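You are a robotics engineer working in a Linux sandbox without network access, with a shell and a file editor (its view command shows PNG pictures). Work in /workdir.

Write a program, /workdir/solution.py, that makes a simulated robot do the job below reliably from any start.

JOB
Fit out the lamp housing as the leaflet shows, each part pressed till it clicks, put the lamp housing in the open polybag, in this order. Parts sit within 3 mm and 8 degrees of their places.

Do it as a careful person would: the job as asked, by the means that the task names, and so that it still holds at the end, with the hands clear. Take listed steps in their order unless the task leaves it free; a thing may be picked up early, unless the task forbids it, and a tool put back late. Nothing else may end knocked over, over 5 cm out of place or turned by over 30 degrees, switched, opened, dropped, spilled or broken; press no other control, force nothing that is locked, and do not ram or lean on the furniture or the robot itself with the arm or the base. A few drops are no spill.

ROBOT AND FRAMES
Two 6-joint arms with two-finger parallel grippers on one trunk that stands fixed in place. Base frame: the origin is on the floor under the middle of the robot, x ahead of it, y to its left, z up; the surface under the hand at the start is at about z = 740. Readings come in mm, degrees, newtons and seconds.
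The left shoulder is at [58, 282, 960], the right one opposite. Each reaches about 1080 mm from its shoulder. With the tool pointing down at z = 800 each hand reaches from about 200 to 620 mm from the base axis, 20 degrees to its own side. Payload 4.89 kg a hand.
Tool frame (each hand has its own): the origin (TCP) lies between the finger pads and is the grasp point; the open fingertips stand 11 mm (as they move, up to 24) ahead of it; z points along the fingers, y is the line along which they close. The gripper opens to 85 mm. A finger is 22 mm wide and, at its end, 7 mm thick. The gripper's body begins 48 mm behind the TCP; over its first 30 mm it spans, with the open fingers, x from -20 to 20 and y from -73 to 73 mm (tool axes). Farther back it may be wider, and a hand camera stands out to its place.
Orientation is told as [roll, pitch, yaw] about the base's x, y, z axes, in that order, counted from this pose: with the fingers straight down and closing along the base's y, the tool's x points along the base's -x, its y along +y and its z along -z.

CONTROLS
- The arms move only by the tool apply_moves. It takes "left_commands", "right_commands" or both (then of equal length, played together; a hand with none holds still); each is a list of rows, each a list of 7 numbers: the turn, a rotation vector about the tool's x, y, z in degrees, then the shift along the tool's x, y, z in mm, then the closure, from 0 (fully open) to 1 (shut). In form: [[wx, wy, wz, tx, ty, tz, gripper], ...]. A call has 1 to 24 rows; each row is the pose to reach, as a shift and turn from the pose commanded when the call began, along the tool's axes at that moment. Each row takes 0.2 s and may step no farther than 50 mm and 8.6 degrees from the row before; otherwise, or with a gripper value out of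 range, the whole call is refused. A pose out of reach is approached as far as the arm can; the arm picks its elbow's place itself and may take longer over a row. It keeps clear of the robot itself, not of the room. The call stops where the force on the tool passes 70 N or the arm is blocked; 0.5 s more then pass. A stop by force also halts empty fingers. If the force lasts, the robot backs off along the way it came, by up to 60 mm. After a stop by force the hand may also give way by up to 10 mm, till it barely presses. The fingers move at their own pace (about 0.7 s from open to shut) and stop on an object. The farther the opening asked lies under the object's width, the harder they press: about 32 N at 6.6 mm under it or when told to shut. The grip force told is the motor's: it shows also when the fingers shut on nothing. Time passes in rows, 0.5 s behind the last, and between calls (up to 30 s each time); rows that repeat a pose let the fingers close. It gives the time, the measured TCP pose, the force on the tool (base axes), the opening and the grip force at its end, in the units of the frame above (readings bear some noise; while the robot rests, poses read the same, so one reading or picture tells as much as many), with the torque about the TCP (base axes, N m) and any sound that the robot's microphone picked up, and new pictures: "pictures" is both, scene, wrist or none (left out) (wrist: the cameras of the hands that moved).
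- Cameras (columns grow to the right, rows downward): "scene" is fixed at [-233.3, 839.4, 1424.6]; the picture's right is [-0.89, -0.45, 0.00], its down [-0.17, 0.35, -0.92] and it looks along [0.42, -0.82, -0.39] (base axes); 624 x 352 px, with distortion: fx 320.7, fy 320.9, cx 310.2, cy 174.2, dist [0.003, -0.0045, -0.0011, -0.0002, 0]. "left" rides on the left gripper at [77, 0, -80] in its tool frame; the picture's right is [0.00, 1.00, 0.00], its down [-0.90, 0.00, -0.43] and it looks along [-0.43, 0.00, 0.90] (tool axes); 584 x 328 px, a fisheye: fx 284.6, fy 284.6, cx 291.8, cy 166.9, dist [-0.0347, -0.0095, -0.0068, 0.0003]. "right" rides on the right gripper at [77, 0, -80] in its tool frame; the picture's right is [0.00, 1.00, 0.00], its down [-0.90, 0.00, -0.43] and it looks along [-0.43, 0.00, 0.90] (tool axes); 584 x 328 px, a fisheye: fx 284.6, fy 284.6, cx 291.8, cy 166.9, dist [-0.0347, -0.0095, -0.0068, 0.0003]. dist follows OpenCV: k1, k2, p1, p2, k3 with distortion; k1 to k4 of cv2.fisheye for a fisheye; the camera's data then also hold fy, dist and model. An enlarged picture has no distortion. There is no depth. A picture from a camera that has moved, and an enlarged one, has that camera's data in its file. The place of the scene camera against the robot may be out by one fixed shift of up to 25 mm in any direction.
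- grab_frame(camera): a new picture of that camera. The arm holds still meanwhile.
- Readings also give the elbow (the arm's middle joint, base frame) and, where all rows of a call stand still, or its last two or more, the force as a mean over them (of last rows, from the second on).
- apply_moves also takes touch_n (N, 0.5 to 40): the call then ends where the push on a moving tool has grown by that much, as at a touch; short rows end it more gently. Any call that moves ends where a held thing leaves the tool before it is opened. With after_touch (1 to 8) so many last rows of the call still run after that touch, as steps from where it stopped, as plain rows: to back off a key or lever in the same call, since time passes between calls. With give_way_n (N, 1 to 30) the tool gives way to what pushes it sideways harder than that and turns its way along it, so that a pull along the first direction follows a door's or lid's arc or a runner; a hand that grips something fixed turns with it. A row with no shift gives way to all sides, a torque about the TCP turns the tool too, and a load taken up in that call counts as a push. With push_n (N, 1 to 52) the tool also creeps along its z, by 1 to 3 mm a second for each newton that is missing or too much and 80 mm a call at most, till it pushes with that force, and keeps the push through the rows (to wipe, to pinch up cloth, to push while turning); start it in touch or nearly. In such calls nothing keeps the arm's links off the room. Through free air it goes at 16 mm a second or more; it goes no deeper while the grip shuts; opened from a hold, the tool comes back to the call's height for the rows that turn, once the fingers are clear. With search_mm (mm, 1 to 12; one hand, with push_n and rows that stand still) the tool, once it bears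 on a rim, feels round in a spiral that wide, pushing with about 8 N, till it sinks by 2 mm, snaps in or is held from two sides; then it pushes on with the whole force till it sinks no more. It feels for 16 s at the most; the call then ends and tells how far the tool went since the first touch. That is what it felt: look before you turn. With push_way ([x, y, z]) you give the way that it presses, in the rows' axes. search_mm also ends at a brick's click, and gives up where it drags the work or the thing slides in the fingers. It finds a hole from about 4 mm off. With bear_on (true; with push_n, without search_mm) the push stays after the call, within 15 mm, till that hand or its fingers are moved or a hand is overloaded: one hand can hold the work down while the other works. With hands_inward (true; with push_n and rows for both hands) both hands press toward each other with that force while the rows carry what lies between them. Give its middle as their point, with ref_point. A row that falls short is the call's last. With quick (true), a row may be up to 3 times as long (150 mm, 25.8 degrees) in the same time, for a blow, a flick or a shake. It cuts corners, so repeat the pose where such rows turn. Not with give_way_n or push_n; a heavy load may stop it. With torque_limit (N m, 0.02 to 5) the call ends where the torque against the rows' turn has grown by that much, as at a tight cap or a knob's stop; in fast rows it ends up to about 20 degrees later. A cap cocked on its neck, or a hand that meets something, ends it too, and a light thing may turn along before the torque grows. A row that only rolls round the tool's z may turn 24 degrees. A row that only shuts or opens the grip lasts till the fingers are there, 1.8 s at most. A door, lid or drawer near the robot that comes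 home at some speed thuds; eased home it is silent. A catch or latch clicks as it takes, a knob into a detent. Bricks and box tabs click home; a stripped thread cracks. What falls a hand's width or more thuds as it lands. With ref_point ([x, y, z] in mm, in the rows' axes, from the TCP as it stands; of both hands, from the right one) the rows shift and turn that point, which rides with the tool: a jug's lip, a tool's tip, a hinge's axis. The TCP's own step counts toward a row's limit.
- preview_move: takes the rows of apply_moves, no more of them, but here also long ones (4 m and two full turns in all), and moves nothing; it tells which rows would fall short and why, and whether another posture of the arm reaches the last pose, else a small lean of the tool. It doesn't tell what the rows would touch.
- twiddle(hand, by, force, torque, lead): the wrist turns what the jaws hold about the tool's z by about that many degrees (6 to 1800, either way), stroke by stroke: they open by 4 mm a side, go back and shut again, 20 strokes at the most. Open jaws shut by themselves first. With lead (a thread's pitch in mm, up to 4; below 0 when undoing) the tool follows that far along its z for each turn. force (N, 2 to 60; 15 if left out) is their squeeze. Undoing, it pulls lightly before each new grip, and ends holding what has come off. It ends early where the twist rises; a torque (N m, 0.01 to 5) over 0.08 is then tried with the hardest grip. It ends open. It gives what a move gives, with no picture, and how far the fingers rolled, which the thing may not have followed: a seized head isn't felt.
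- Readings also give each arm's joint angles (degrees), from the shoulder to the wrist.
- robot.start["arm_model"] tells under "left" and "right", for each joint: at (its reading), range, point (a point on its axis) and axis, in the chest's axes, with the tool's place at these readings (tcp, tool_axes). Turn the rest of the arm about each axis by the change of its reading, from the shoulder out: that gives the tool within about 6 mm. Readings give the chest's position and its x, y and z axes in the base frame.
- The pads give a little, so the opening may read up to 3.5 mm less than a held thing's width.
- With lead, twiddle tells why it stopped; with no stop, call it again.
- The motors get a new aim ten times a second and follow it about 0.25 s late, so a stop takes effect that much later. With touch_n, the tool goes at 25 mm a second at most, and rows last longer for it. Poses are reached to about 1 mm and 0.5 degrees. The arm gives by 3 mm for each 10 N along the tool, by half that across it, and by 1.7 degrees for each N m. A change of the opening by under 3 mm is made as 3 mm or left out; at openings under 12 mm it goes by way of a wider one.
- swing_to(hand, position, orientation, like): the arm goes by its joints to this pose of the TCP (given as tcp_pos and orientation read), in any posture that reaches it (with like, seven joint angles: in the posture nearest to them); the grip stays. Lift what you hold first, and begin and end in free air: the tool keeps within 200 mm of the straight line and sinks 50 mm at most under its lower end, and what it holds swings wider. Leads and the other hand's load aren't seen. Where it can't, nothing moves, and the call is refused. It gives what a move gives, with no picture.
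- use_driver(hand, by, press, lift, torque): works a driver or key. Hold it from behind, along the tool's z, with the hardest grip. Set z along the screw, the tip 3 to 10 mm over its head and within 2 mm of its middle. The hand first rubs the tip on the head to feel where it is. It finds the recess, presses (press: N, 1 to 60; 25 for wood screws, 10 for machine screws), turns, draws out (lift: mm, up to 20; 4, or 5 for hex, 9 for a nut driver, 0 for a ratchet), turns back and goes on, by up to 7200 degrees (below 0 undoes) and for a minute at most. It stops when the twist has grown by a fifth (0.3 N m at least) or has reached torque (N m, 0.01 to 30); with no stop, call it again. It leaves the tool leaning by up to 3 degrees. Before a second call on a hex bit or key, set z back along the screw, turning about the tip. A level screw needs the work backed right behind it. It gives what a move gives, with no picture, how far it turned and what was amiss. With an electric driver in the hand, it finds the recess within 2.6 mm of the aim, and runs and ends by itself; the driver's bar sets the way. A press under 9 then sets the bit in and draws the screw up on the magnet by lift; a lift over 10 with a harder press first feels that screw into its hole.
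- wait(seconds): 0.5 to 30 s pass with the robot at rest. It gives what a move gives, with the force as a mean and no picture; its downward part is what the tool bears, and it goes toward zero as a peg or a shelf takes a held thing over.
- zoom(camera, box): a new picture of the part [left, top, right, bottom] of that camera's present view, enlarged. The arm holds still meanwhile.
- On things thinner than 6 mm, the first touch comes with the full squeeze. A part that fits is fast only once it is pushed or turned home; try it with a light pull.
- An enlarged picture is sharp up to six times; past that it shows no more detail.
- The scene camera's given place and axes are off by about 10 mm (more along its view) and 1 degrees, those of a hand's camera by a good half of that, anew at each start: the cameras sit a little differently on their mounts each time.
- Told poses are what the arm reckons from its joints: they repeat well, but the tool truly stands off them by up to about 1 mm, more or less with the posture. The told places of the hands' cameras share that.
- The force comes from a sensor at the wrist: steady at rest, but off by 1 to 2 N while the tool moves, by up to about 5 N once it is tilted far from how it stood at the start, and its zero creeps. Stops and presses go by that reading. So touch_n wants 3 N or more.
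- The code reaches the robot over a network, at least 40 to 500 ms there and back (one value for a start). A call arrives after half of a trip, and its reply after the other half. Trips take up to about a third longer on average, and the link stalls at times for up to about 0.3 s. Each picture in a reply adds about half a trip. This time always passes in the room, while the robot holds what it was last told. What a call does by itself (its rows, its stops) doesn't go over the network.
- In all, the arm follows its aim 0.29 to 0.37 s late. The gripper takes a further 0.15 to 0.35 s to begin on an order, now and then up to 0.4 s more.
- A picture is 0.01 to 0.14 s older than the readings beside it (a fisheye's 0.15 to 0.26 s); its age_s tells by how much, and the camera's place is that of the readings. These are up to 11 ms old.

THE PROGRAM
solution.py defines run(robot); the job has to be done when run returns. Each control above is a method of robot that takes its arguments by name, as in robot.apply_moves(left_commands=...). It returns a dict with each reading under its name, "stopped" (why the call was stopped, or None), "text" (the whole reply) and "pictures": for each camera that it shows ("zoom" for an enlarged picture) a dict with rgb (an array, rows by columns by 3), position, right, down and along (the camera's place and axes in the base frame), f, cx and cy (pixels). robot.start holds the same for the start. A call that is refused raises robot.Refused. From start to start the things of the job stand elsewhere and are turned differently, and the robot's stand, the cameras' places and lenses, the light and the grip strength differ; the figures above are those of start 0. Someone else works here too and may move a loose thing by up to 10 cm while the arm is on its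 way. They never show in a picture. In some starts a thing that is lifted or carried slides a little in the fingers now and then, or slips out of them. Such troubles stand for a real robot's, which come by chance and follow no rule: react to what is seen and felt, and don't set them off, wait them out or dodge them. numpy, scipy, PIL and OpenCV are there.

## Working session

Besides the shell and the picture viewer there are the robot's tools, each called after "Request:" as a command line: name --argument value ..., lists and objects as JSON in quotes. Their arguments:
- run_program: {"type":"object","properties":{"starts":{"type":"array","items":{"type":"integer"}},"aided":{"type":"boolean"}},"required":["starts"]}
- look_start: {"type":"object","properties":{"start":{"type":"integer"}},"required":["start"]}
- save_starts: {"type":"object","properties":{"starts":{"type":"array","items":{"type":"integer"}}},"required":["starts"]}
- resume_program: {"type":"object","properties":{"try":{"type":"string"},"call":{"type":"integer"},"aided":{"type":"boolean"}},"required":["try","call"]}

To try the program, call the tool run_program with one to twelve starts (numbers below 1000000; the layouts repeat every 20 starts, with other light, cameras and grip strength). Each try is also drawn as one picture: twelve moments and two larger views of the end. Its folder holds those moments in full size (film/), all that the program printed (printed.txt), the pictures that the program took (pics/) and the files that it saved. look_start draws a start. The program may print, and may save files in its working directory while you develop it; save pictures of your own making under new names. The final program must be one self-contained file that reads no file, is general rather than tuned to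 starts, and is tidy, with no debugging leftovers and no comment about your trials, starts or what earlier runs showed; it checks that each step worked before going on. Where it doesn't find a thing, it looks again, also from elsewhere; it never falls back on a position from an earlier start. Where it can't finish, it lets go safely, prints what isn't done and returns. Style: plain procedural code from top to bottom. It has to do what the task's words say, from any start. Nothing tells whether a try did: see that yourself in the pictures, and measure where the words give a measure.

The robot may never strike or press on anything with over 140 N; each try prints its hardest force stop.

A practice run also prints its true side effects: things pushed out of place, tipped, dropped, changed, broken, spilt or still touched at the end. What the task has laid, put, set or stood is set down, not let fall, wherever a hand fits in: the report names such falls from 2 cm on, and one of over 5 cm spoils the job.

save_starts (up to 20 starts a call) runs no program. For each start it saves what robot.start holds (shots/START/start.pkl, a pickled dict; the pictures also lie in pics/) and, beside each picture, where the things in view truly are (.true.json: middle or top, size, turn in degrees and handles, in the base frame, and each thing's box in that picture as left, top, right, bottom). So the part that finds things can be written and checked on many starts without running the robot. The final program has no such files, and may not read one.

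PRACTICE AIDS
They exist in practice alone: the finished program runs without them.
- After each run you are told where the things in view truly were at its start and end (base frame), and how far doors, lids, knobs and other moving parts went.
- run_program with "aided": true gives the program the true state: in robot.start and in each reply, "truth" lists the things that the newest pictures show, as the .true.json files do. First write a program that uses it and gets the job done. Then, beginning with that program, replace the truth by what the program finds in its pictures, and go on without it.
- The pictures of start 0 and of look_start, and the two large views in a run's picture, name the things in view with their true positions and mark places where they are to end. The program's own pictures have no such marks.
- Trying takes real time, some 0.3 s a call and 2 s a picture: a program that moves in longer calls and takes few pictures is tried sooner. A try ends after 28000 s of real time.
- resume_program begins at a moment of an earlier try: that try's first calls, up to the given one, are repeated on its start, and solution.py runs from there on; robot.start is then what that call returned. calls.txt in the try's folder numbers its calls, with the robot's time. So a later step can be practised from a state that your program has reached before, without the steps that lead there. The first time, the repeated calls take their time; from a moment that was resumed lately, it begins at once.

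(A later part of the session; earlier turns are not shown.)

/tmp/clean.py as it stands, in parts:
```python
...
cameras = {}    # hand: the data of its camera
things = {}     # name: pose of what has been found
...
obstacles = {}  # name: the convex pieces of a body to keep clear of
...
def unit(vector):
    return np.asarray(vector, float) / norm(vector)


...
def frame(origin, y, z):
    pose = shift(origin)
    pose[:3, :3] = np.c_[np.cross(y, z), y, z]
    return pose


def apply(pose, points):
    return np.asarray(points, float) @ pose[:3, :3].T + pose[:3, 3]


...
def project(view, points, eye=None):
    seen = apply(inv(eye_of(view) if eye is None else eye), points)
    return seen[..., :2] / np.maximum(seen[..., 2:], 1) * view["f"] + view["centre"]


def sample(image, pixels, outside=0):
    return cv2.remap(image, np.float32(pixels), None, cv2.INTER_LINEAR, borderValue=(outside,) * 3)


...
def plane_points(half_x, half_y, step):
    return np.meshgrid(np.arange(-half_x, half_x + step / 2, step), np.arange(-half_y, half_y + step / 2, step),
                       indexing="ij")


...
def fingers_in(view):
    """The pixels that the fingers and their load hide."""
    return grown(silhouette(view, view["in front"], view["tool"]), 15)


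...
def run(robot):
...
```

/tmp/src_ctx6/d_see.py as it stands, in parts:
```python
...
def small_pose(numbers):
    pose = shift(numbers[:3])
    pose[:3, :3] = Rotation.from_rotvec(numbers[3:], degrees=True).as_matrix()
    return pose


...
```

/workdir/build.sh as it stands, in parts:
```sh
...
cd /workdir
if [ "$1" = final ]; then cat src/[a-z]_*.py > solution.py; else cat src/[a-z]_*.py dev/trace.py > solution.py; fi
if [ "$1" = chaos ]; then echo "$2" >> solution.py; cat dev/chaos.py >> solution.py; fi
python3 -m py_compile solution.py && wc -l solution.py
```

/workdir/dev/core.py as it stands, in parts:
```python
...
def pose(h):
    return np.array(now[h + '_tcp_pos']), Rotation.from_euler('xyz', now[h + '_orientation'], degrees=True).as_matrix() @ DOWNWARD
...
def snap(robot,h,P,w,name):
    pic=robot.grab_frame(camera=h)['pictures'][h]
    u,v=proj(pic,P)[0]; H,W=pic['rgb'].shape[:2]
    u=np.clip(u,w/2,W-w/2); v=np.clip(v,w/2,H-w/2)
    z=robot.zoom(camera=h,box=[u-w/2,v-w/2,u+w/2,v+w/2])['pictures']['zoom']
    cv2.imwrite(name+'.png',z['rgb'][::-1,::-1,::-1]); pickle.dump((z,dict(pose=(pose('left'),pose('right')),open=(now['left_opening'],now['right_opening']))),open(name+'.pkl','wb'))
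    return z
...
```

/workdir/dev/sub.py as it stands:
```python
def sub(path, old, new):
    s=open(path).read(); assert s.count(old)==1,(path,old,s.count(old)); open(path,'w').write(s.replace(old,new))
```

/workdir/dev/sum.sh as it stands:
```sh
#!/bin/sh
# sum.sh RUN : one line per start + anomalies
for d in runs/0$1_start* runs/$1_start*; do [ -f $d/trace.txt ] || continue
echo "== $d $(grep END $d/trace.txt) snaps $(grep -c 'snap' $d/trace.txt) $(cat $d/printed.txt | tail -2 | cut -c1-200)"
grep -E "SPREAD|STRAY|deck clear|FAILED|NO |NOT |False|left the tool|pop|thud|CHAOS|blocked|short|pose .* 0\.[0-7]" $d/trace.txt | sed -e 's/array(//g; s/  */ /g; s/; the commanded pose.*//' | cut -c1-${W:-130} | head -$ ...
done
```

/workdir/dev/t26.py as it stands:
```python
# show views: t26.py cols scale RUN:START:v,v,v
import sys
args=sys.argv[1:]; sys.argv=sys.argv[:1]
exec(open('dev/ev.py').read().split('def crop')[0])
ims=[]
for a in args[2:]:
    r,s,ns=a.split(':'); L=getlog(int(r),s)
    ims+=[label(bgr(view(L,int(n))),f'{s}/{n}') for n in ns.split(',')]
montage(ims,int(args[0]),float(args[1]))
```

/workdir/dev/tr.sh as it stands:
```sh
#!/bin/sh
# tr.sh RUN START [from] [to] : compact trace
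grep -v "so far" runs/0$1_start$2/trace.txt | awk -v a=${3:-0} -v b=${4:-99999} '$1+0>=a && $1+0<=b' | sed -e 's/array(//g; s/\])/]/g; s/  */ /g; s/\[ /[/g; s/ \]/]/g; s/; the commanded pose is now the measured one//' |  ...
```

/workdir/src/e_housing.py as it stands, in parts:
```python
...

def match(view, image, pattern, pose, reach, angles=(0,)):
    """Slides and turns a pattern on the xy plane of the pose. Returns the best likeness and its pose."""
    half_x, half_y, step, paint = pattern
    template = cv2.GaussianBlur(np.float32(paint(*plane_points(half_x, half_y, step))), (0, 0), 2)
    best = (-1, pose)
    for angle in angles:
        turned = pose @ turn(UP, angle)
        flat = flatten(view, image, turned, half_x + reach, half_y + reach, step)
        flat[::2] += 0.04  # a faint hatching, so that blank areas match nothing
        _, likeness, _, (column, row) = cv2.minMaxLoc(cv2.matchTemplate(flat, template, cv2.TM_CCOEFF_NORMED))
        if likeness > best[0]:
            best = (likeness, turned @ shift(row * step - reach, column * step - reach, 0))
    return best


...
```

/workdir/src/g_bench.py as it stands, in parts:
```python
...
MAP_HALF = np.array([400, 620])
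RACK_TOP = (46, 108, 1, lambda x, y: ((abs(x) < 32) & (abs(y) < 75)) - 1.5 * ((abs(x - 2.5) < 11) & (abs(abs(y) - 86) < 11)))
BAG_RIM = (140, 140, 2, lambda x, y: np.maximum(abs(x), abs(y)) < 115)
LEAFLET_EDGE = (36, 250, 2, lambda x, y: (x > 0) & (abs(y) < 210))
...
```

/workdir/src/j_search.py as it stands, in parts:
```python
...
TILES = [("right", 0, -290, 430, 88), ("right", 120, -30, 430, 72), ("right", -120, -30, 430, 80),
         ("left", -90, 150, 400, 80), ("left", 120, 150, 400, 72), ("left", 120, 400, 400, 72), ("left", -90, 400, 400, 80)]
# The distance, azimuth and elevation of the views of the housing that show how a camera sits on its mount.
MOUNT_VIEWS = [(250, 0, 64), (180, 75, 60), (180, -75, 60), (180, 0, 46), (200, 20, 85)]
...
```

Request:
run_program --starts '[120,112,124,125,126,127,128,129,130,131,133,134]'

```text
start 120: the program ran to its end; ended at 1043 s after 441 calls; force stops 0; side effects: none; picture: runs/043_start120/film.png
truly, at the start (base frame, mm): spring clip middle [637.0, 334.0, 747.0], turned -128.0 degrees; spring clip middle [560.0, 12.0, 747.0], turned -160.0 degrees; cable grommet middle [842.0, 173.0, 749.0], turned -3.0 degrees; terminal block middle [537.0, 101.0, 748.0], turned 16.0 degrees; terminal cover middle [748.0, 328.0, 751.0], turned 179.0 degrees; lamp driver middle [784.0, 206.0, 751.0], turned -82.0 degrees; lamp housing middle [712.0, 0.0, 802.0], turned -90.0 degrees; open polybag middle [712.0, -290.0, 779.0]
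truly, at the end (base frame, mm): spring clip middle [710.0, -363.0, 765.0], turned -90.0 degrees; spring clip middle [709.0, -209.0, 765.0], turned 90.0 degrees; cable grommet middle [709.0, -286.0, 783.0], turned 89.0 degrees; terminal block middle [675.0, -286.0, 789.0], turned 91.0 degrees; terminal cover middle [675.0, -286.0, 792.0], turned 90.0 degrees; lamp driver middle [742.0, -286.0, 792.0], turned -90.0 degrees; lamp housing middle [709.0, -286.0, 772.0], turned -90.0 degrees; open polybag middle [712.0, -290.0, 778.0]

start 112: the program ran to its end; ended at 871 s after 398 calls; force stops 0; side effects: none; picture: runs/043_start112/film.png
truly, at the start (base frame, mm): spring clip middle [716.0, 443.0, 747.0], turned -87.0 degrees; spring clip middle [374.0, 306.0, 747.0], turned 178.0 degrees; cable grommet middle [554.0, 214.0, 749.0], turned 139.0 degrees; terminal block middle [636.0, 207.0, 748.0], turned 136.0 degrees; terminal cover middle [617.0, 313.0, 751.0], turned -146.0 degrees; lamp driver middle [558.0, 463.0, 751.0], turned 95.0 degrees; lamp housing middle [562.0, 50.0, 802.0], turned -90.0 degrees; open polybag middle [562.0, -240.0, 779.0]
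truly, at the end (base frame, mm): spring clip middle [560.0, -159.0, 765.0], turned 90.0 degrees; spring clip middle [560.0, -313.0, 765.0], turned -91.0 degrees; cable grommet middle [560.0, -236.0, 783.0], turned -97.0 degrees; terminal block middle [526.0, -236.0, 789.0], turned 90.0 degrees; terminal cover middle [526.0, -236.0, 792.0], turned -90.0 degrees; lamp driver middle [593.0, -236.0, 792.0], turned -90.0 degrees; lamp housing middle [560.0, -236.0, 772.0], turned -90.0 degrees; open polybag middle [562.0, -240.0, 778.0]

start 124: the program ran to its end; ended at 1002 s after 513 calls; force stops 0; side effects: none; picture: runs/043_start124/film.png
truly, at the start (base frame, mm): spring clip middle [619.0, 307.0, 755.0], turned 153.0 degrees; spring clip middle [699.0, 328.0, 747.0], turned 15.0 degrees; cable grommet middle [893.0, 392.0, 749.0], turned -12.0 degrees; terminal block middle [590.0, 125.0, 748.0], turned -136.0 degrees; terminal cover middle [725.0, 411.0, 751.0], turned -28.0 degrees; lamp driver middle [714.0, 225.0, 751.0], turned 151.0 degrees; lamp housing middle [712.0, 50.0, 802.0], turned -90.0 degrees; open polybag middle [712.0, -240.0, 779.0]
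truly, at the end (base frame, mm): spring clip middle [715.0, -316.0, 765.0], turned -90.0 degrees; spring clip middle [715.0, -162.0, 765.0], turned 90.0 degrees; cable grommet middle [715.0, -239.0, 783.0], turned 56.0 degrees; terminal block middle [681.0, -239.0, 789.0], turned -90.0 degrees; terminal cover middle [681.0, -239.0, 792.0], turned 91.0 degrees; lamp driver middle [748.0, -239.0, 792.0], turned -90.0 degrees; lamp housing middle [715.0, -239.0, 772.0], turned -90.0 degrees; open polybag middle [712.0, -240.0, 778.0]

start 125: the program ran to its end; ended at 655 s after 347 calls; force stops 0; side effects: none; picture: runs/043_start125/film.png
truly, at the start (base frame, mm): spring clip middle [387.0, 367.0, 747.0], turned 2.0 degrees; spring clip middle [793.0, 390.0, 747.0], turned 36.0 degrees; cable grommet middle [658.0, 229.0, 749.0], turned 75.0 degrees; terminal block middle [659.0, 425.0, 748.0], turned 8.0 degrees; terminal cover middle [601.0, 290.0, 751.0], turned -168.0 degrees; lamp driver middle [408.0, 113.0, 751.0], turned -30.0 degrees; lamp housing middle [562.0, 100.0, 802.0], turned -90.0 degrees; open polybag middle [562.0, -190.0, 779.0]
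truly, at the end (base frame, mm): spring clip middle [560.0, -112.0, 765.0], turned 89.0 degrees; spring clip middle [560.0, -266.0, 765.0], turned -91.0 degrees; cable grommet middle [560.0, -189.0, 783.0], turned 162.0 degrees; terminal block middle [526.0, -189.0, 789.0], turned 89.0 degrees; terminal cover middle [526.0, -189.0, 792.0], turned 90.0 degrees; lamp driver middle [593.0, -189.0, 792.0], turned -90.0 degrees; lamp housing middle [560.0, -189.0, 772.0], turned -90.0 degrees; open polybag middle [562.0, -190.0, 778.0]

start 126: the program ran to its end; ended at 840 s after 386 calls; force stops 0; side effects: none; picture: runs/043_start126/film.png
truly, at the start (base frame, mm): spring clip middle [766.0, 134.0, 747.0], turned -88.0 degrees; cable grommet middle [531.0, 83.0, 749.0], turned -95.0 degrees; terminal block middle [757.0, 91.0, 748.0], turned 8.0 degrees; terminal cover middle [707.0, 327.0, 751.0], turned 157.0 degrees; lamp driver middle [557.0, 6.0, 751.0], turned -55.0 degrees; lamp housing middle [712.0, -50.0, 802.0], turned -90.0 degrees; open polybag middle [712.0, -340.0, 779.0]
truly, at the end (base frame, mm): spring clip middle [712.0, -415.0, 765.0], turned -91.0 degrees; spring clip middle [712.0, -260.0, 765.0], turned 89.0 degrees; cable grommet middle [712.0, -338.0, 783.0], turned -41.0 degrees; terminal block middle [678.0, -337.0, 789.0], turned 90.0 degrees; terminal cover middle [678.0, -337.0, 792.0], turned 89.0 degrees; lamp driver middle [745.0, -338.0, 792.0], turned -91.0 degrees; lamp housing middle [712.0, -338.0, 772.0], turned -90.0 degrees; open polybag middle [712.0, -340.0, 778.0]

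start 127: the program ran to its end; ended at 1044 s after 509 calls; force stops 0; side effects: none; picture: runs/043_start127/film.png
truly, at the start (base frame, mm): spring clip middle [677.0, 436.0, 747.0], turned -104.0 degrees; spring clip middle [781.0, 193.0, 747.0], turned 69.0 degrees; cable grommet middle [769.0, 236.0, 749.0], turned 3.0 degrees; terminal block middle [584.0, 34.0, 748.0], turned -179.0 degrees; terminal cover middle [747.0, 372.0, 751.0], turned 93.0 degrees; lamp driver middle [837.0, 92.0, 751.0], turned 91.0 degrees; lamp housing middle [712.0, 50.0, 802.0], turned -90.0 degrees; open polybag middle [712.0, -240.0, 779.0]
truly, at the end (base frame, mm): spring clip middle [710.0, -322.0, 765.0], turned -91.0 degrees; spring clip middle [710.0, -168.0, 765.0], turned 90.0 degrees; cable grommet middle [710.0, -245.0, 783.0], turned 168.0 degrees; terminal block middle [676.0, -245.0, 789.0], turned -90.0 degrees; terminal cover middle [676.0, -245.0, 792.0], turned 90.0 degrees; lamp driver middle [743.0, -245.0, 792.0], turned -90.0 degrees; lamp housing middle [710.0, -245.0, 772.0], turned -90.0 degrees; open polybag middle [712.0, -240.0, 778.0]

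start 128: the program ran to its end; ended at 901 s after 418 calls; force stops 0; side effects: none; picture: runs/043_start128/film.png
truly, at the start (base frame, mm): spring clip middle [498.0, 319.0, 747.0], turned 147.0 degrees; spring clip middle [669.0, 187.0, 747.0], turned 70.0 degrees; cable grommet middle [582.0, 258.0, 749.0], turned 36.0 degrees; terminal block middle [713.0, 238.0, 748.0], turned -12.0 degrees; terminal cover middle [831.0, 290.0, 751.0], turned 52.0 degrees; lamp driver middle [487.0, 36.0, 751.0], turned 77.0 degrees; lamp housing middle [612.0, -50.0, 802.0], turned -90.0 degrees; open polybag middle [612.0, -340.0, 779.0]; leaflet middle [924.0, 0.0, 873.0], turned -87.0 degrees
truly, at the end (base frame, mm): spring clip middle [613.0, -416.0, 765.0], turned -90.0 degrees; spring clip middle [614.0, -262.0, 765.0], turned 90.0 degrees; cable grommet middle [613.0, -339.0, 783.0], turned -169.0 degrees; terminal block middle [579.0, -339.0, 789.0], turned -90.0 degrees; terminal cover middle [579.0, -339.0, 792.0], turned 90.0 degrees; lamp driver middle [646.0, -339.0, 792.0], turned -90.0 degrees; lamp housing middle [613.0, -339.0, 772.0], turned -90.0 degrees; open polybag middle [612.0, -340.0, 778.0]

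start 129: the program ran to its end; ended at 948 s after 463 calls; force stops 0; side effects: none; picture: runs/043_start129/film.png
truly, at the start (base frame, mm): spring clip middle [719.0, 360.0, 747.0], turned -45.0 degrees; spring clip middle [613.0, 388.0, 747.0], turned -87.0 degrees; cable grommet middle [842.0, 224.0, 749.0], turned -176.0 degrees; terminal block middle [803.0, 171.0, 748.0], turned -21.0 degrees; terminal cover middle [536.0, 271.0, 751.0], turned -57.0 degrees; lamp driver middle [651.0, 186.0, 751.0], turned 39.0 degrees; lamp housing middle [712.0, 50.0, 802.0], turned -90.0 degrees; open polybag middle [712.0, -240.0, 779.0]
truly, at the end (base frame, mm): spring clip middle [712.0, -162.0, 765.0], turned 90.0 degrees; spring clip middle [712.0, -316.0, 765.0], turned -90.0 degrees; cable grommet middle [712.0, -239.0, 783.0], turned -52.0 degrees; terminal block middle [678.0, -239.0, 789.0], turned -89.0 degrees; terminal cover middle [678.0, -239.0, 792.0], turned -90.0 degrees; lamp driver middle [745.0, -239.0, 792.0], turned -90.0 degrees; lamp housing middle [712.0, -239.0, 772.0], turned -90.0 degrees; open polybag middle [712.0, -240.0, 778.0]

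start 130: the program ran to its end; ended at 753 s after 377 calls; force stops 0; side effects: none; picture: runs/043_start130/film.png
truly, at the start (base frame, mm): spring clip middle [857.0, 65.0, 747.0], turned -165.0 degrees; spring clip middle [572.0, 307.0, 748.0], turned 36.0 degrees; cable grommet middle [773.0, 322.0, 749.0], turned 28.0 degrees; terminal block middle [656.0, 363.0, 748.0], turned -87.0 degrees; terminal cover middle [766.0, 184.0, 751.0], turned -106.0 degrees; lamp driver middle [557.0, 103.0, 751.0], turned 78.0 degrees; lamp housing middle [712.0, 0.0, 802.0], turned -90.0 degrees; open polybag middle [712.0, -290.0, 779.0]
truly, at the end (base frame, mm): spring clip middle [710.0, -364.0, 765.0], turned -90.0 degrees; spring clip middle [709.0, -210.0, 765.0], turned 90.0 degrees; cable grommet middle [710.0, -287.0, 783.0], turned 61.0 degrees; terminal block middle [676.0, -287.0, 789.0], turned -90.0 degrees; terminal cover middle [676.0, -287.0, 792.0], turned -90.0 degrees; lamp driver middle [743.0, -287.0, 792.0], turned -90.0 degrees; lamp housing middle [710.0, -287.0, 772.0], turned -90.0 degrees; open polybag middle [712.0, -290.0, 778.0]

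start 131: the program ran to its end; ended at 777 s after 350 calls; force stops 0; side effects: none; picture: runs/043_start131/film.png
truly, at the start (base frame, mm): spring clip middle [711.0, 401.0, 747.0], turned 14.0 degrees; spring clip middle [563.0, 389.0, 743.0], turned -83.0 degrees; cable grommet middle [747.0, 320.0, 749.0], turned 126.0 degrees; terminal block middle [544.0, 448.0, 748.0], turned 152.0 degrees; terminal cover middle [724.0, 259.0, 751.0], turned -166.0 degrees; lamp driver middle [763.0, 523.0, 751.0], turned -27.0 degrees; lamp housing middle [712.0, 100.0, 802.0], turned -90.0 degrees; open polybag middle [712.0, -190.0, 779.0]
truly, at the end (base frame, mm): spring clip middle [719.0, -114.0, 765.0], turned 89.0 degrees; spring clip middle [717.0, -268.0, 765.0], turned -91.0 degrees; cable grommet middle [718.0, -191.0, 783.0], turned 141.0 degrees; terminal block middle [684.0, -191.0, 789.0], turned -90.0 degrees; terminal cover middle [684.0, -191.0, 792.0], turned -90.0 degrees; lamp driver middle [751.0, -192.0, 792.0], turned -90.0 degrees; lamp housing middle [718.0, -191.0, 772.0], turned -90.0 degrees; open polybag middle [712.0, -190.0, 778.0]

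start 133: the program ran to its end; ended at 939 s after 449 calls; force stops 0; side effects: none; picture: runs/043_start133/film.png
truly, at the start (base frame, mm): spring clip middle [612.0, 384.0, 747.0], turned -113.0 degrees; spring clip middle [642.0, 210.0, 747.0], turned -16.0 degrees; cable grommet middle [433.0, 214.0, 749.0], turned -65.0 degrees; terminal block middle [499.0, 13.0, 748.0], turned -40.0 degrees; terminal cover middle [629.0, 318.0, 751.0], turned 102.0 degrees; lamp driver middle [724.0, 199.0, 751.0], turned -161.0 degrees; lamp housing middle [612.0, 50.0, 802.0], turned -90.0 degrees; open polybag middle [612.0, -240.0, 779.0]
truly, at the end (base frame, mm): spring clip middle [610.0, -313.0, 765.0], turned -91.0 degrees; spring clip middle [611.0, -159.0, 765.0], turned 89.0 degrees; cable grommet middle [610.0, -236.0, 783.0], turned 78.0 degrees; terminal block middle [576.0, -236.0, 789.0], turned -91.0 degrees; terminal cover middle [576.0, -236.0, 792.0], turned 89.0 degrees; lamp driver middle [643.0, -237.0, 792.0], turned -90.0 degrees; lamp housing middle [610.0, -236.0, 772.0], turned -90.0 degrees; open polybag middle [612.0, -240.0, 778.0]

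start 134: the program ran to its end; ended at 694 s after 382 calls; force stops 0; side effects: none; picture: runs/043_start134/film.png
truly, at the start (base frame, mm): spring clip middle [865.0, 58.0, 747.0], turned -43.0 degrees; spring clip middle [539.0, 235.0, 745.0], turned 131.0 degrees; cable grommet middle [892.0, 158.0, 749.0], turned 9.0 degrees; terminal block middle [615.0, 39.0, 748.0], turned -36.0 degrees; terminal cover middle [677.0, 85.0, 751.0], turned 143.0 degrees; lamp driver middle [755.0, 142.0, 751.0], turned -76.0 degrees; lamp housing middle [662.0, -100.0, 802.0], turned -90.0 degrees; open polybag middle [662.0, -390.0, 779.0]
truly, at the end (base frame, mm): spring clip middle [660.0, -309.0, 765.0], turned 88.0 degrees; spring clip middle [660.0, -463.0, 765.0], turned -90.0 degrees; cable grommet middle [660.0, -386.0, 783.0], turned 96.0 degrees; terminal block middle [626.0, -386.0, 789.0], turned -90.0 degrees; terminal cover middle [626.0, -386.0, 792.0], turned 90.0 degrees; lamp driver middle [693.0, -386.0, 792.0], turned -90.0 degrees; lamp housing middle [660.0, -386.0, 772.0], turned -90.0 degrees; open polybag middle [662.0, -390.0, 778.0]
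```

```bash
cd /workdir && N=6 sh dev/sum.sh 43; grep -h RISK runs/043_*/trace.txt | wc -l;  grep RISK runs/043_*/trace.txt | sed -e 's/runs.043_start//; s/.trace.txt//; s/  */ /g' | sort -t' ' -k4 -n -r | head -40 | cut -c1-170
```

```text
== runs/043_start112  870.5 END cpu 79 calls 398 snaps 6 
 269.9 ! left [543.6 354.1 821.4] F [-0.6, -0.8, -0.7] o 0.0 ['stopped in row 12 (left hand): the held thing left the tool
== runs/043_start120 1043.1 END cpu 96 calls 441 snaps 6 
 343.7 ! left [648. 241.7 889.6] F [0.8, 1.3, 0.9] o 0.0 ['heard: thud', 'stopped in row 12 (left hand): the held thing left the t
 343.7 SEAT FAILED
 354.6 deck clear view 41
 431.2 ! left [624.9 204.4 855.6] F [-0.4, 0.6, 1.7] o 0.0 ['stopped in row 10 (left hand): the held thing left the tool
== runs/043_start124 1001.7 END cpu 69 calls 513 snaps 6 
 630.5 SEAT FAILED
 650.9 deck clear view 60
== runs/043_start125  655.0 END cpu 68 calls 347 snaps 6 
 115.0 NOT THERE view 22
 115.0 TAKE FAILED o 49.1 grip N 0.1 missed [0. 0. 0.] call 53
 124.5 deck clear view 25
== runs/043_start126  840.3 END cpu 74 calls 386 snaps 6 
 193.6 ! left [722. 207.7 810.4] F [-0.1, -0.5, -1.3] o 0.0 ['stopped in row 6 (left hand): the held thing left the tool
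 199.2 SEAT FAILED
 212.2 deck clear view 29
 602.0 ! left [713.2 132.8 876.5] F [-0.7, 0.5, 0.0] o 15.9 ['heard: thud', 'stopped in row 11 (left hand): the held thing left th
 602.0 SEAT FAILED
 614.9 deck clear view 66
== runs/043_start127 1043.7 END cpu 95 calls 509 snaps 6 
 360.9 ! left [697.7 225.6 889.3] F [2.0, 0.0, -1.2] o 0.0 ['stopped in row 5 (left hand): the held thing left the tool
 360.9 SEAT FAILED
 370.4 deck clear view 47
 724.1 ! left [744.5 337.3 859.4] F [0.9, 0.3, -0.5] o 0.0 ['stopped in row 4 (left hand): the held thing left the tool
 724.1 SEAT FAILED
 733.6 deck clear view 83
== runs/043_start128  901.2 END cpu 68 calls 418 snaps 6 
 602.4 pose cover left 0.31 ([831.5, 290.8, 751. ]), [ 0., -0., 100.]), 52) views [53, 54, 55] call 280
 615.3 deck clear view 58
== runs/043_start129  947.9 END cpu 92 calls 463 snaps 6 
 251.9 ! left [638.1 381.1 820.6] F [-0.2, -1.8, -0.9] o 0.0 ['stopped in row 9 (left hand): the held thing left the tool
 265.6 deck clear view 37
 358.1 ! left [700.1 327. 890. ] F [-0.3, 0.5, 0.6] o 0.0 ['heard: thud', 'stopped in row 8 (left hand): the held thing left the t
 358.1 SEAT FAILED
 372.0 deck clear view 50
 435.4 ! left [694.3 344. 809.1] F [0.6, -1.6, -1.0] o 0.0 ['stopped in row 6 (left hand): the held thing left the tool
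== runs/043_start130  752.7 END cpu 75 calls 377 snaps 6 
 238.8 ! left [807.8 115.7 820.4] F [-0.2, -0.7, -0.8] o 10.8 ['stopped in row 6 (left hand): the held thing left the tool
 427.7 deck clear view 53
== runs/043_start131  777.3 END cpu 70 calls 350 snaps 6 
== runs/043_start133  939.3 END cpu 77 calls 449 snaps 6 
 262.6 ! left [613.2 340.6 819.6] F [0.1, -0.4, 0.5] o 0.0 ['stopped in row 4 (left hand): the held thing left the tool
 437.3 SEAT FAILED
 459.3 deck clear view 47
== runs/043_start134  694.4 END cpu 64 calls 382 snaps 6 
 645.5 ! right [ 661.9 -138. 917.1] F [-0.5, 0.8, -0.6] o 0.0 ['stopped in row 4 (right hand): the held thing left the tool
 649.7 CARRY FAILED
1
128: 663.1 RISK 15 left load [922. 271. 814.] [772. 271. 890.] [615. -51. 904.] room 7 at 0/78 reach 87 cpu 0.7
```

```bash
cd /workdir && W=170 sh dev/tr.sh 43 124 560 800 | head -24; echo; W=170 sh dev/tr.sh 43 133 370 560 | head -24; echo;  W=170 sh dev/tr.sh 43 134 620 700
```

```text
 [0.7 -0. 5.5] 7N [-0.8 0.1 5.2] 5N [0.4 0.7 5.2] 7N [-0.1 -1.2 12.8] 4N [-1. -0.2 9.] 6N
 630.5 SEAT FAILED
 [-0.1 0.1 8.1] 
 648.3 housing True [-0.7 0.7] -0.0 views [58, 59]
 650.9 deck clear view 60
 666.6 pose cover left 0.98 ([720.8, 328.8, 751.], [-0., -0., 100.], -28) views [62, 63, 64] call 331
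 666.6 plan left cost 0.1 close x tilt 0 open +10 SEAT 0
 682.7 take o 41.5 grip N 44.0 missed [0.2 -0. -0.1] call 339
 693.0 housing True [-0.1 -0.7] 0.0 views [66]
 [0.2 -0.4 4.4] 10N [1.1 -0.4 4.3] 3N [-1.4 -0.3 8.3] 4N [-0.2 0.7 4.4] 4N [0.4 -1.1 4.4] 5N [1.4 0.1 4.4] 3N
 799.9 ! left [680.7 49.8 843.5] F [-2.6, -0.9, 19.1] o 41.5 ['heard: snap']

 [-0. -0.3 3.8] 8N [1.2 -0.1 3.6] 9N [-1. -0. 3.9] 3N [0.4 0.8 4.1] 3N [-0.1 -0.8 4.2] 4N [1.3 -0.5 9.4] 7N
 437.3 SEAT FAILED
 [0.6 -0.3 1.4] 
 456.6 housing True [0.5 -1.4] 0.4 views [45, 46]
 459.3 deck clear view 47
 481.6 pose clip right 0.91 ([745. , -23. , 744.1], [-0., -0., 100.], -119) views [49, 50, 51] call 220
 481.6 plan right cost 1.0 close y tilt 23 open +10 SEAT 1
 507.1 take o 13.7 grip N 37.9 missed [0.1 0. -0.1] call 229
 517.0 housing True [-1.1 -0.2] 0.3 views [53, 54]
 [0.3 0.2 0.6] 3N
 543.9 ! right [613.2 -45.8 810.4] F [-0.8, -1.2, 16.5] o 13.7 ['heard: snap']
 545.2 press [0.1 0.2 -1.5] F [-0.6, -0.4, 8.2]

 620.1 housing True [-1.6 2.4] 0.7 views [66]
 631.4 bag 0.82 [661.2 -386.6] 0 view 67
 645.5 ! right [661.9 -138. 917.1] F [-0.5, 0.8, -0.6] o 0.0 ['stopped in row 4 (right hand): the held thing left the tool']
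 649.7 CARRY FAILED
 649.7 housing True [1.3 1.5] 0.5 views [68]
 652.7 bag 0.81 [659.8 -386.5] 0 view 69
 [0.2 -0. 0.2] 
 689.0 carried
 689.0 housing True [-0.3 1.2] 0.4 views [70]
 691.6 bag 0.68 [660.1 -386.3] 0 view 71
 694.4 END cpu 64 calls 382
```

```bash
cd /workdir && W=170 sh dev/tr.sh 43 128 590 720 | head -14; echo; W=200 sh dev/tr.sh 43 130 210 300 | head; echo; W=200 sh dev/tr.sh 43 126 570 720 | head -14; python3 dev/t26.py 3 0.6 43:128:53,54,55
```

```text
 602.4 pose cover left 0.31 ([831.5, 290.8, 751.], [0., -0., 100.], 52) views [53, 54, 55] call 280
 612.5 housing True [0.3 -0.7] 0.1 views [56, 57]
 615.3 deck clear view 58
 641.9 pose cover left 0.98 ([923.9, 269.7, 751.], [0., 0., 100.], 45) views [60, 61, 62] call 295
 641.9 plan left cost 2.0 close x tilt 12 open +10 SEAT 0
 663.1 take o 41.6 grip N 33.8 missed [0. 0. 0.2] call 303
 663.1 RISK 15 left load [922. 271. 814.] [772. 271. 890.] [615. -51. 904.] room 7 at 0/78 reach 87 cpu 0.7
 673.0 housing True [-1. 1.] -0.2 views [64]
 [0. 0.1 1.5] 6N
 703.3 ! left [574.8 -50. 840.8] F [-4.8, -0.2, 19.9] o 41.6 ['heard: snap']
 704.7 press [0.2 -0.2 0.1] F [-1.5, -1.6, 9.6]

 217.8 pose clip left 0.89 ([854.9, 64.5, 746.9], [-0., 100., 0.], -117) views [30, 31, 32] call 107
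 217.8 plan left cost 4.0 close x tilt 0 open +10 roll 50 to [697. 230.] next right
 236.6 take o 40.4 grip N 39.2 missed [0.4 0. 0.2] call 115
 238.8 ! left [807.8 115.7 820.4] F [-0.2, -0.7, -0.8] o 10.8 ['stopped in row 6 (left hand): the held thing left the tool']
 263.5 pose clip right 0.91 ([804. , 111.3, 746.9], [0., 100., 0.], -159) views [35, 36, 37] call 127
 263.5 plan left cost 6.0 close x tilt 0 open +10 roll 50 to [697. 205.] next right
 288.7 pose clip left 0.89 ([803.2, 110.8, 746.9], [0., 100., 0.], -159) views [39, 40, 41] call 136
 288.7 plan left cost 4.3 close x tilt 10 open +10 roll 54 to [697. 205.] next right

 581.1 pose cover left 0.98 ([707.5, 328.5, 751.], [-0., -0., 100.], 157) views [61, 62, 63] call 265
 581.1 plan left cost 0.0 close x tilt 0 open +10 SEAT 0
 598.6 take o 41.7 grip N 40.5 missed [0. 0. -0.1] call 273
 602.0 ! left [713.2 132.8 876.5] F [-0.7, 0.5, 0.0] o 15.9 ['heard: thud', 'stopped in row 11 (left hand): the held thing left the tool']
 602.0 SEAT FAILED
 606.2 housing True [0.7 -1.7] -0.4 views [65]
 614.9 deck clear view 66
 630.1 pose cover right 0.98 ([710.6, 181. , 751.], [0., -0., 100.], 130) views [68, 69, 70] call 288
 630.1 plan right cost 1.0 close x tilt 0 open +10 SEAT 0
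 648.7 take o 42.0 grip N 39.9 missed [0.6 0. 0.5] call 296
 653.4 housing True [-1.2 0.8] 0.1 views [72]
 [-0.1 0.5 1.1] 6N
 681.0 ! right [678.8 -49.6 839.7] F [-2.0, -2.1, 17.3] o 42.0 ['heard: snap']
 682.4 press [0.1 0.2 0.1] F [-1.0, -1.5, 7.1]
```

```bash
cd /workdir && cat > dev/load.py <<'E'
import sys,pickle,subprocess,importlib.util,numpy as np,cv2,glob
subprocess.run('cat /workdir/src/[a-z]_*.py > /tmp/clean.py',shell=True)
spec=importlib.util.spec_from_file_location('S','/tmp/clean.py');S=importlib.util.module_from_spec(spec);spec.loader.exec_module(S)
np.set_printoptions(precision=1,suppress=True)
def load(d):
    L=pickle.load(open(d+'/log.pkl','rb'))
    restore(L['snap']); return L
def restore(snap):
    S.things.clear(); S.things.update(snap['things']); S.cameras.update(snap['cameras']); S.obstacles.clear()
    for k,v in snap['obstacles'].items(): S.obstacles[k]=[S.ConvexHull(p) for p in v]
def view(L,n): return dict(L['views'][n],rgb=cv2.imdecode(L['views'][n]['rgb'],1))
E
cat > dev/t41.py <<'E'
from load import *
tiles=[]
for s in range(100,120):
    d=glob.glob('runs/04[12]_start%d'%s)[0]; L=load(d)
    up=S.unit([96,0,265]); P=S.things['leaflet']@S.frame(np.array([48,0,132.5]),np.array([0,-1.,0]),np.cross(-up,[0,-1.,0]))
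    x,y=S.plane_points(141,210,1.3); pts=S.apply(P,np.dstack([x,y,0*x]))
    out=np.zeros((*x.shape,3),np.uint8); q=np.zeros(x.shape)
    for n in range(min(60,len(L['views']))):
        v=view(L,n); px=S.project(v,pts); r=v['told'][:3,3]-pts
        front=S.apply(S.inv(v['told']),pts)[...,2]>10
        ok=front*(S.sample(np.float32(S.fingers_in(v)),px,1)==0)*abs(r@P[:3,2])/np.linalg.norm(r,axis=2)**2
        b=ok>q; out[b]=S.sample(v['rgb'],px)[b]; q[b]=ok[b]
    cv2.putText(out,str(s-100),(3,14),0,0.5,(255,0,0),1); tiles.append(out)
m=np.vstack([np.hstack(tiles[i:i+5]) for i in range(0,20,5)]); cv2.imwrite('v/m.png',m[...,::-1]); print(m.shape)
E
python3 dev/t41.py
```

```text
(872, 1620, 3)
```

View /workdir/v/m.png

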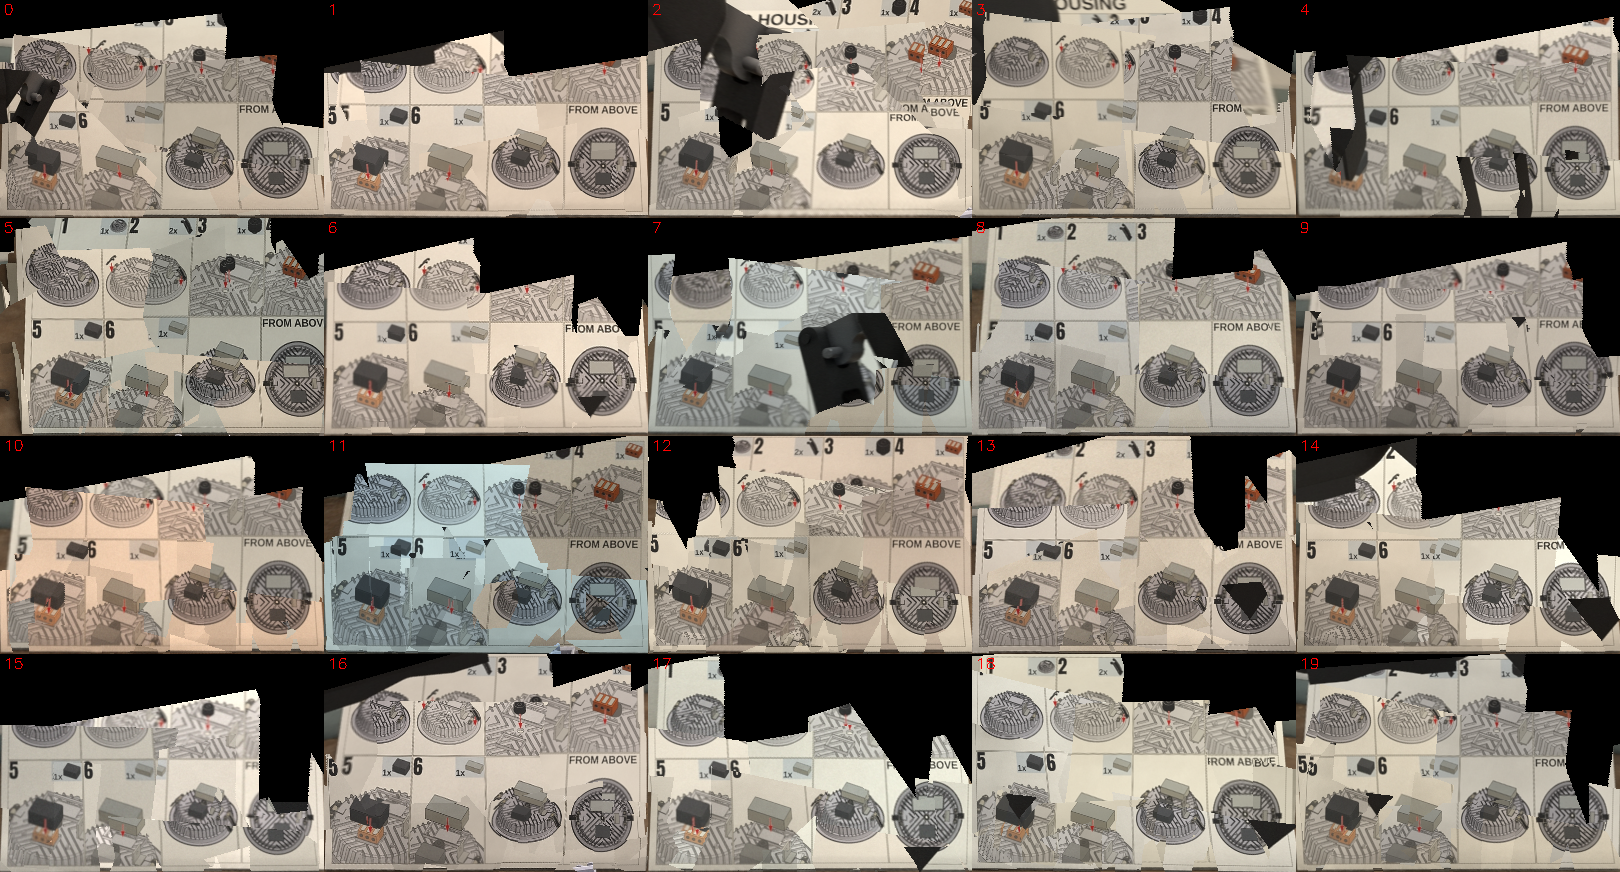

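```bash
cd /workdir && awk 'length>120{print FILENAME": "FNR": "length}' src/*.py; python3 -m pyflakes --version 2>&1 | head -1; python3 - <<'E'
import ast,re,collections
s=open('/tmp/clean.py').read(); t=ast.parse(s)
names=[n.name for n in t.body if isinstance(n,ast.FunctionDef)]
for n in t.body:
    if isinstance(n,ast.Assign):
        for x in ast.walk(n.targets[0]):
            if isinstance(x,ast.Name): names.append(x.id)
used=collections.Counter(x.id for x in ast.walk(t) if isinstance(x,ast.Name) and isinstance(x.ctx,ast.Load))
print('unused',[n for n in names if not used[n]]); print('dups',[n for n,c in collections.Counter(names).items() if c>1])
for f in t.body:
    if isinstance(f,ast.FunctionDef):
        st={x.id for x in ast.walk(f) if isinstance(x,ast.Name) and isinstance(x.ctx,ast.Store)}|{a.arg for a in f.args.args}
        ld={x.id for x in ast.walk(f) if isinstance(x,ast.Name) and isinstance(x.ctx,ast.Load)}
        if st-ld-{'_'}: print(f.name,'unused local',st-ld-{'_'})
        if st&set(names): print(f.name,'shadows',st&set(names))
print(len([f for f in t.body if isinstance(f,ast.FunctionDef)]),'functions')
E
```

```text
src/g_bench.py: 4: 125
src/j_search.py: 5: 124
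python3.13: No module named pyflakes
unused ['run']
dups []
rolling_holds shadows {'holds'}
carrying_holds shadows {'holds'}
ways_to_hold shadows {'holds'}
fit_part shadows {'misses'}
152 functions
```

```bash
cd /workdir && python3 - <<'E'
import sys,re,glob; sys.path.insert(0,'dev')
from sub import sub
for f in glob.glob('src/*.py')+['dev/trace.py','dev/chaos.py']:
    s=open(f).read(); t=re.sub(r'(?<![\w_])holds\((?=hand)','is_held(',s); t=re.sub(r'(?<![\w_])misses\(marks','landmark_errors(marks',t)
    if t!=s: open(f,'w').write(t); print(f)
sub('src/g_bench.py','''RACK_TOP = (46, 108, 1, lambda x, y: ((abs(x) < 32) & (abs(y) < 75)) - 1.5 * ((abs(x - 2.5) < 11) & (abs(abs(y) - 86) < 11)))
''','''RACK_TOP = (46, 108, 1, lambda x, y: 1.0 * ((abs(x) < 32) & (abs(y) < 75))
            - 1.5 * ((abs(x - 2.5) < 11) & (abs(abs(y) - 86) < 11)))
''')
sub('src/j_search.py','''         ("left", -90, 150, 400, 80), ("left", 120, 150, 400, 72), ("left", 120, 400, 400, 72), ("left", -90, 400, 400, 80)]''',
'''         ("left", -90, 150, 400, 80), ("left", 120, 150, 400, 72),
         ("left", 120, 400, 400, 72), ("left", -90, 400, 400, 80)]''')
sub('src/e_housing.py','''        fit = least_squares(lambda numbers: landmark_errors(marks, housing @ small_pose(numbers @ free)), np.zeros(len(free)),
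                            loss="cauchy", f_scale=0.4)''','''        fit = least_squares(lambda numbers: landmark_errors(marks, housing @ small_pose(numbers @ free)),
                            np.zeros(len(free)), loss="cauchy", f_scale=0.4)''')
sub('src/d_see.py','''def match(view, image, pattern, pose, reach, angles=(0,)):
    """Slides and turns a pattern on the xy plane of the pose. Returns the best likeness and its pose."""''','''def match(view, image, pattern, pose, reach, angles=(0,)):
    """Slides and turns a pattern on the xy plane of the pose. Returns the best likeness and its pose.

    A pattern is its half sizes along x and y, the step at which it is sampled and a function that paints it.
    """''')
E
awk 'length>120{print FILENAME": "FNR": "length}' src/*.py; grep -n "holds(" src/*.py dev/trace.py dev/chaos.py | grep -v _holds; sh build.sh
```

```text
src/e_housing.py
src/k_hands.py
src/l_job.py
1733 solution.pyTraceback (most recent call last):
  File "<stdin>", line 16, in <module>
  File "/workdir/dev/sub.py", line 2, in sub
    s=open(path).read(); assert s.count(old)==1,(path,old,s.count(old)); open(path,'w').write(s.replace(old,new))
                                ^^^^^^^^^^^^^^^
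AssertionError: ('src/d_see.py', 'def match(view, image, pattern, pose, reach, angles=(0,)):\n    """Slides and turns a pattern on the xy plane of the pose. Returns the best likeness and its pose."""', 0)
```

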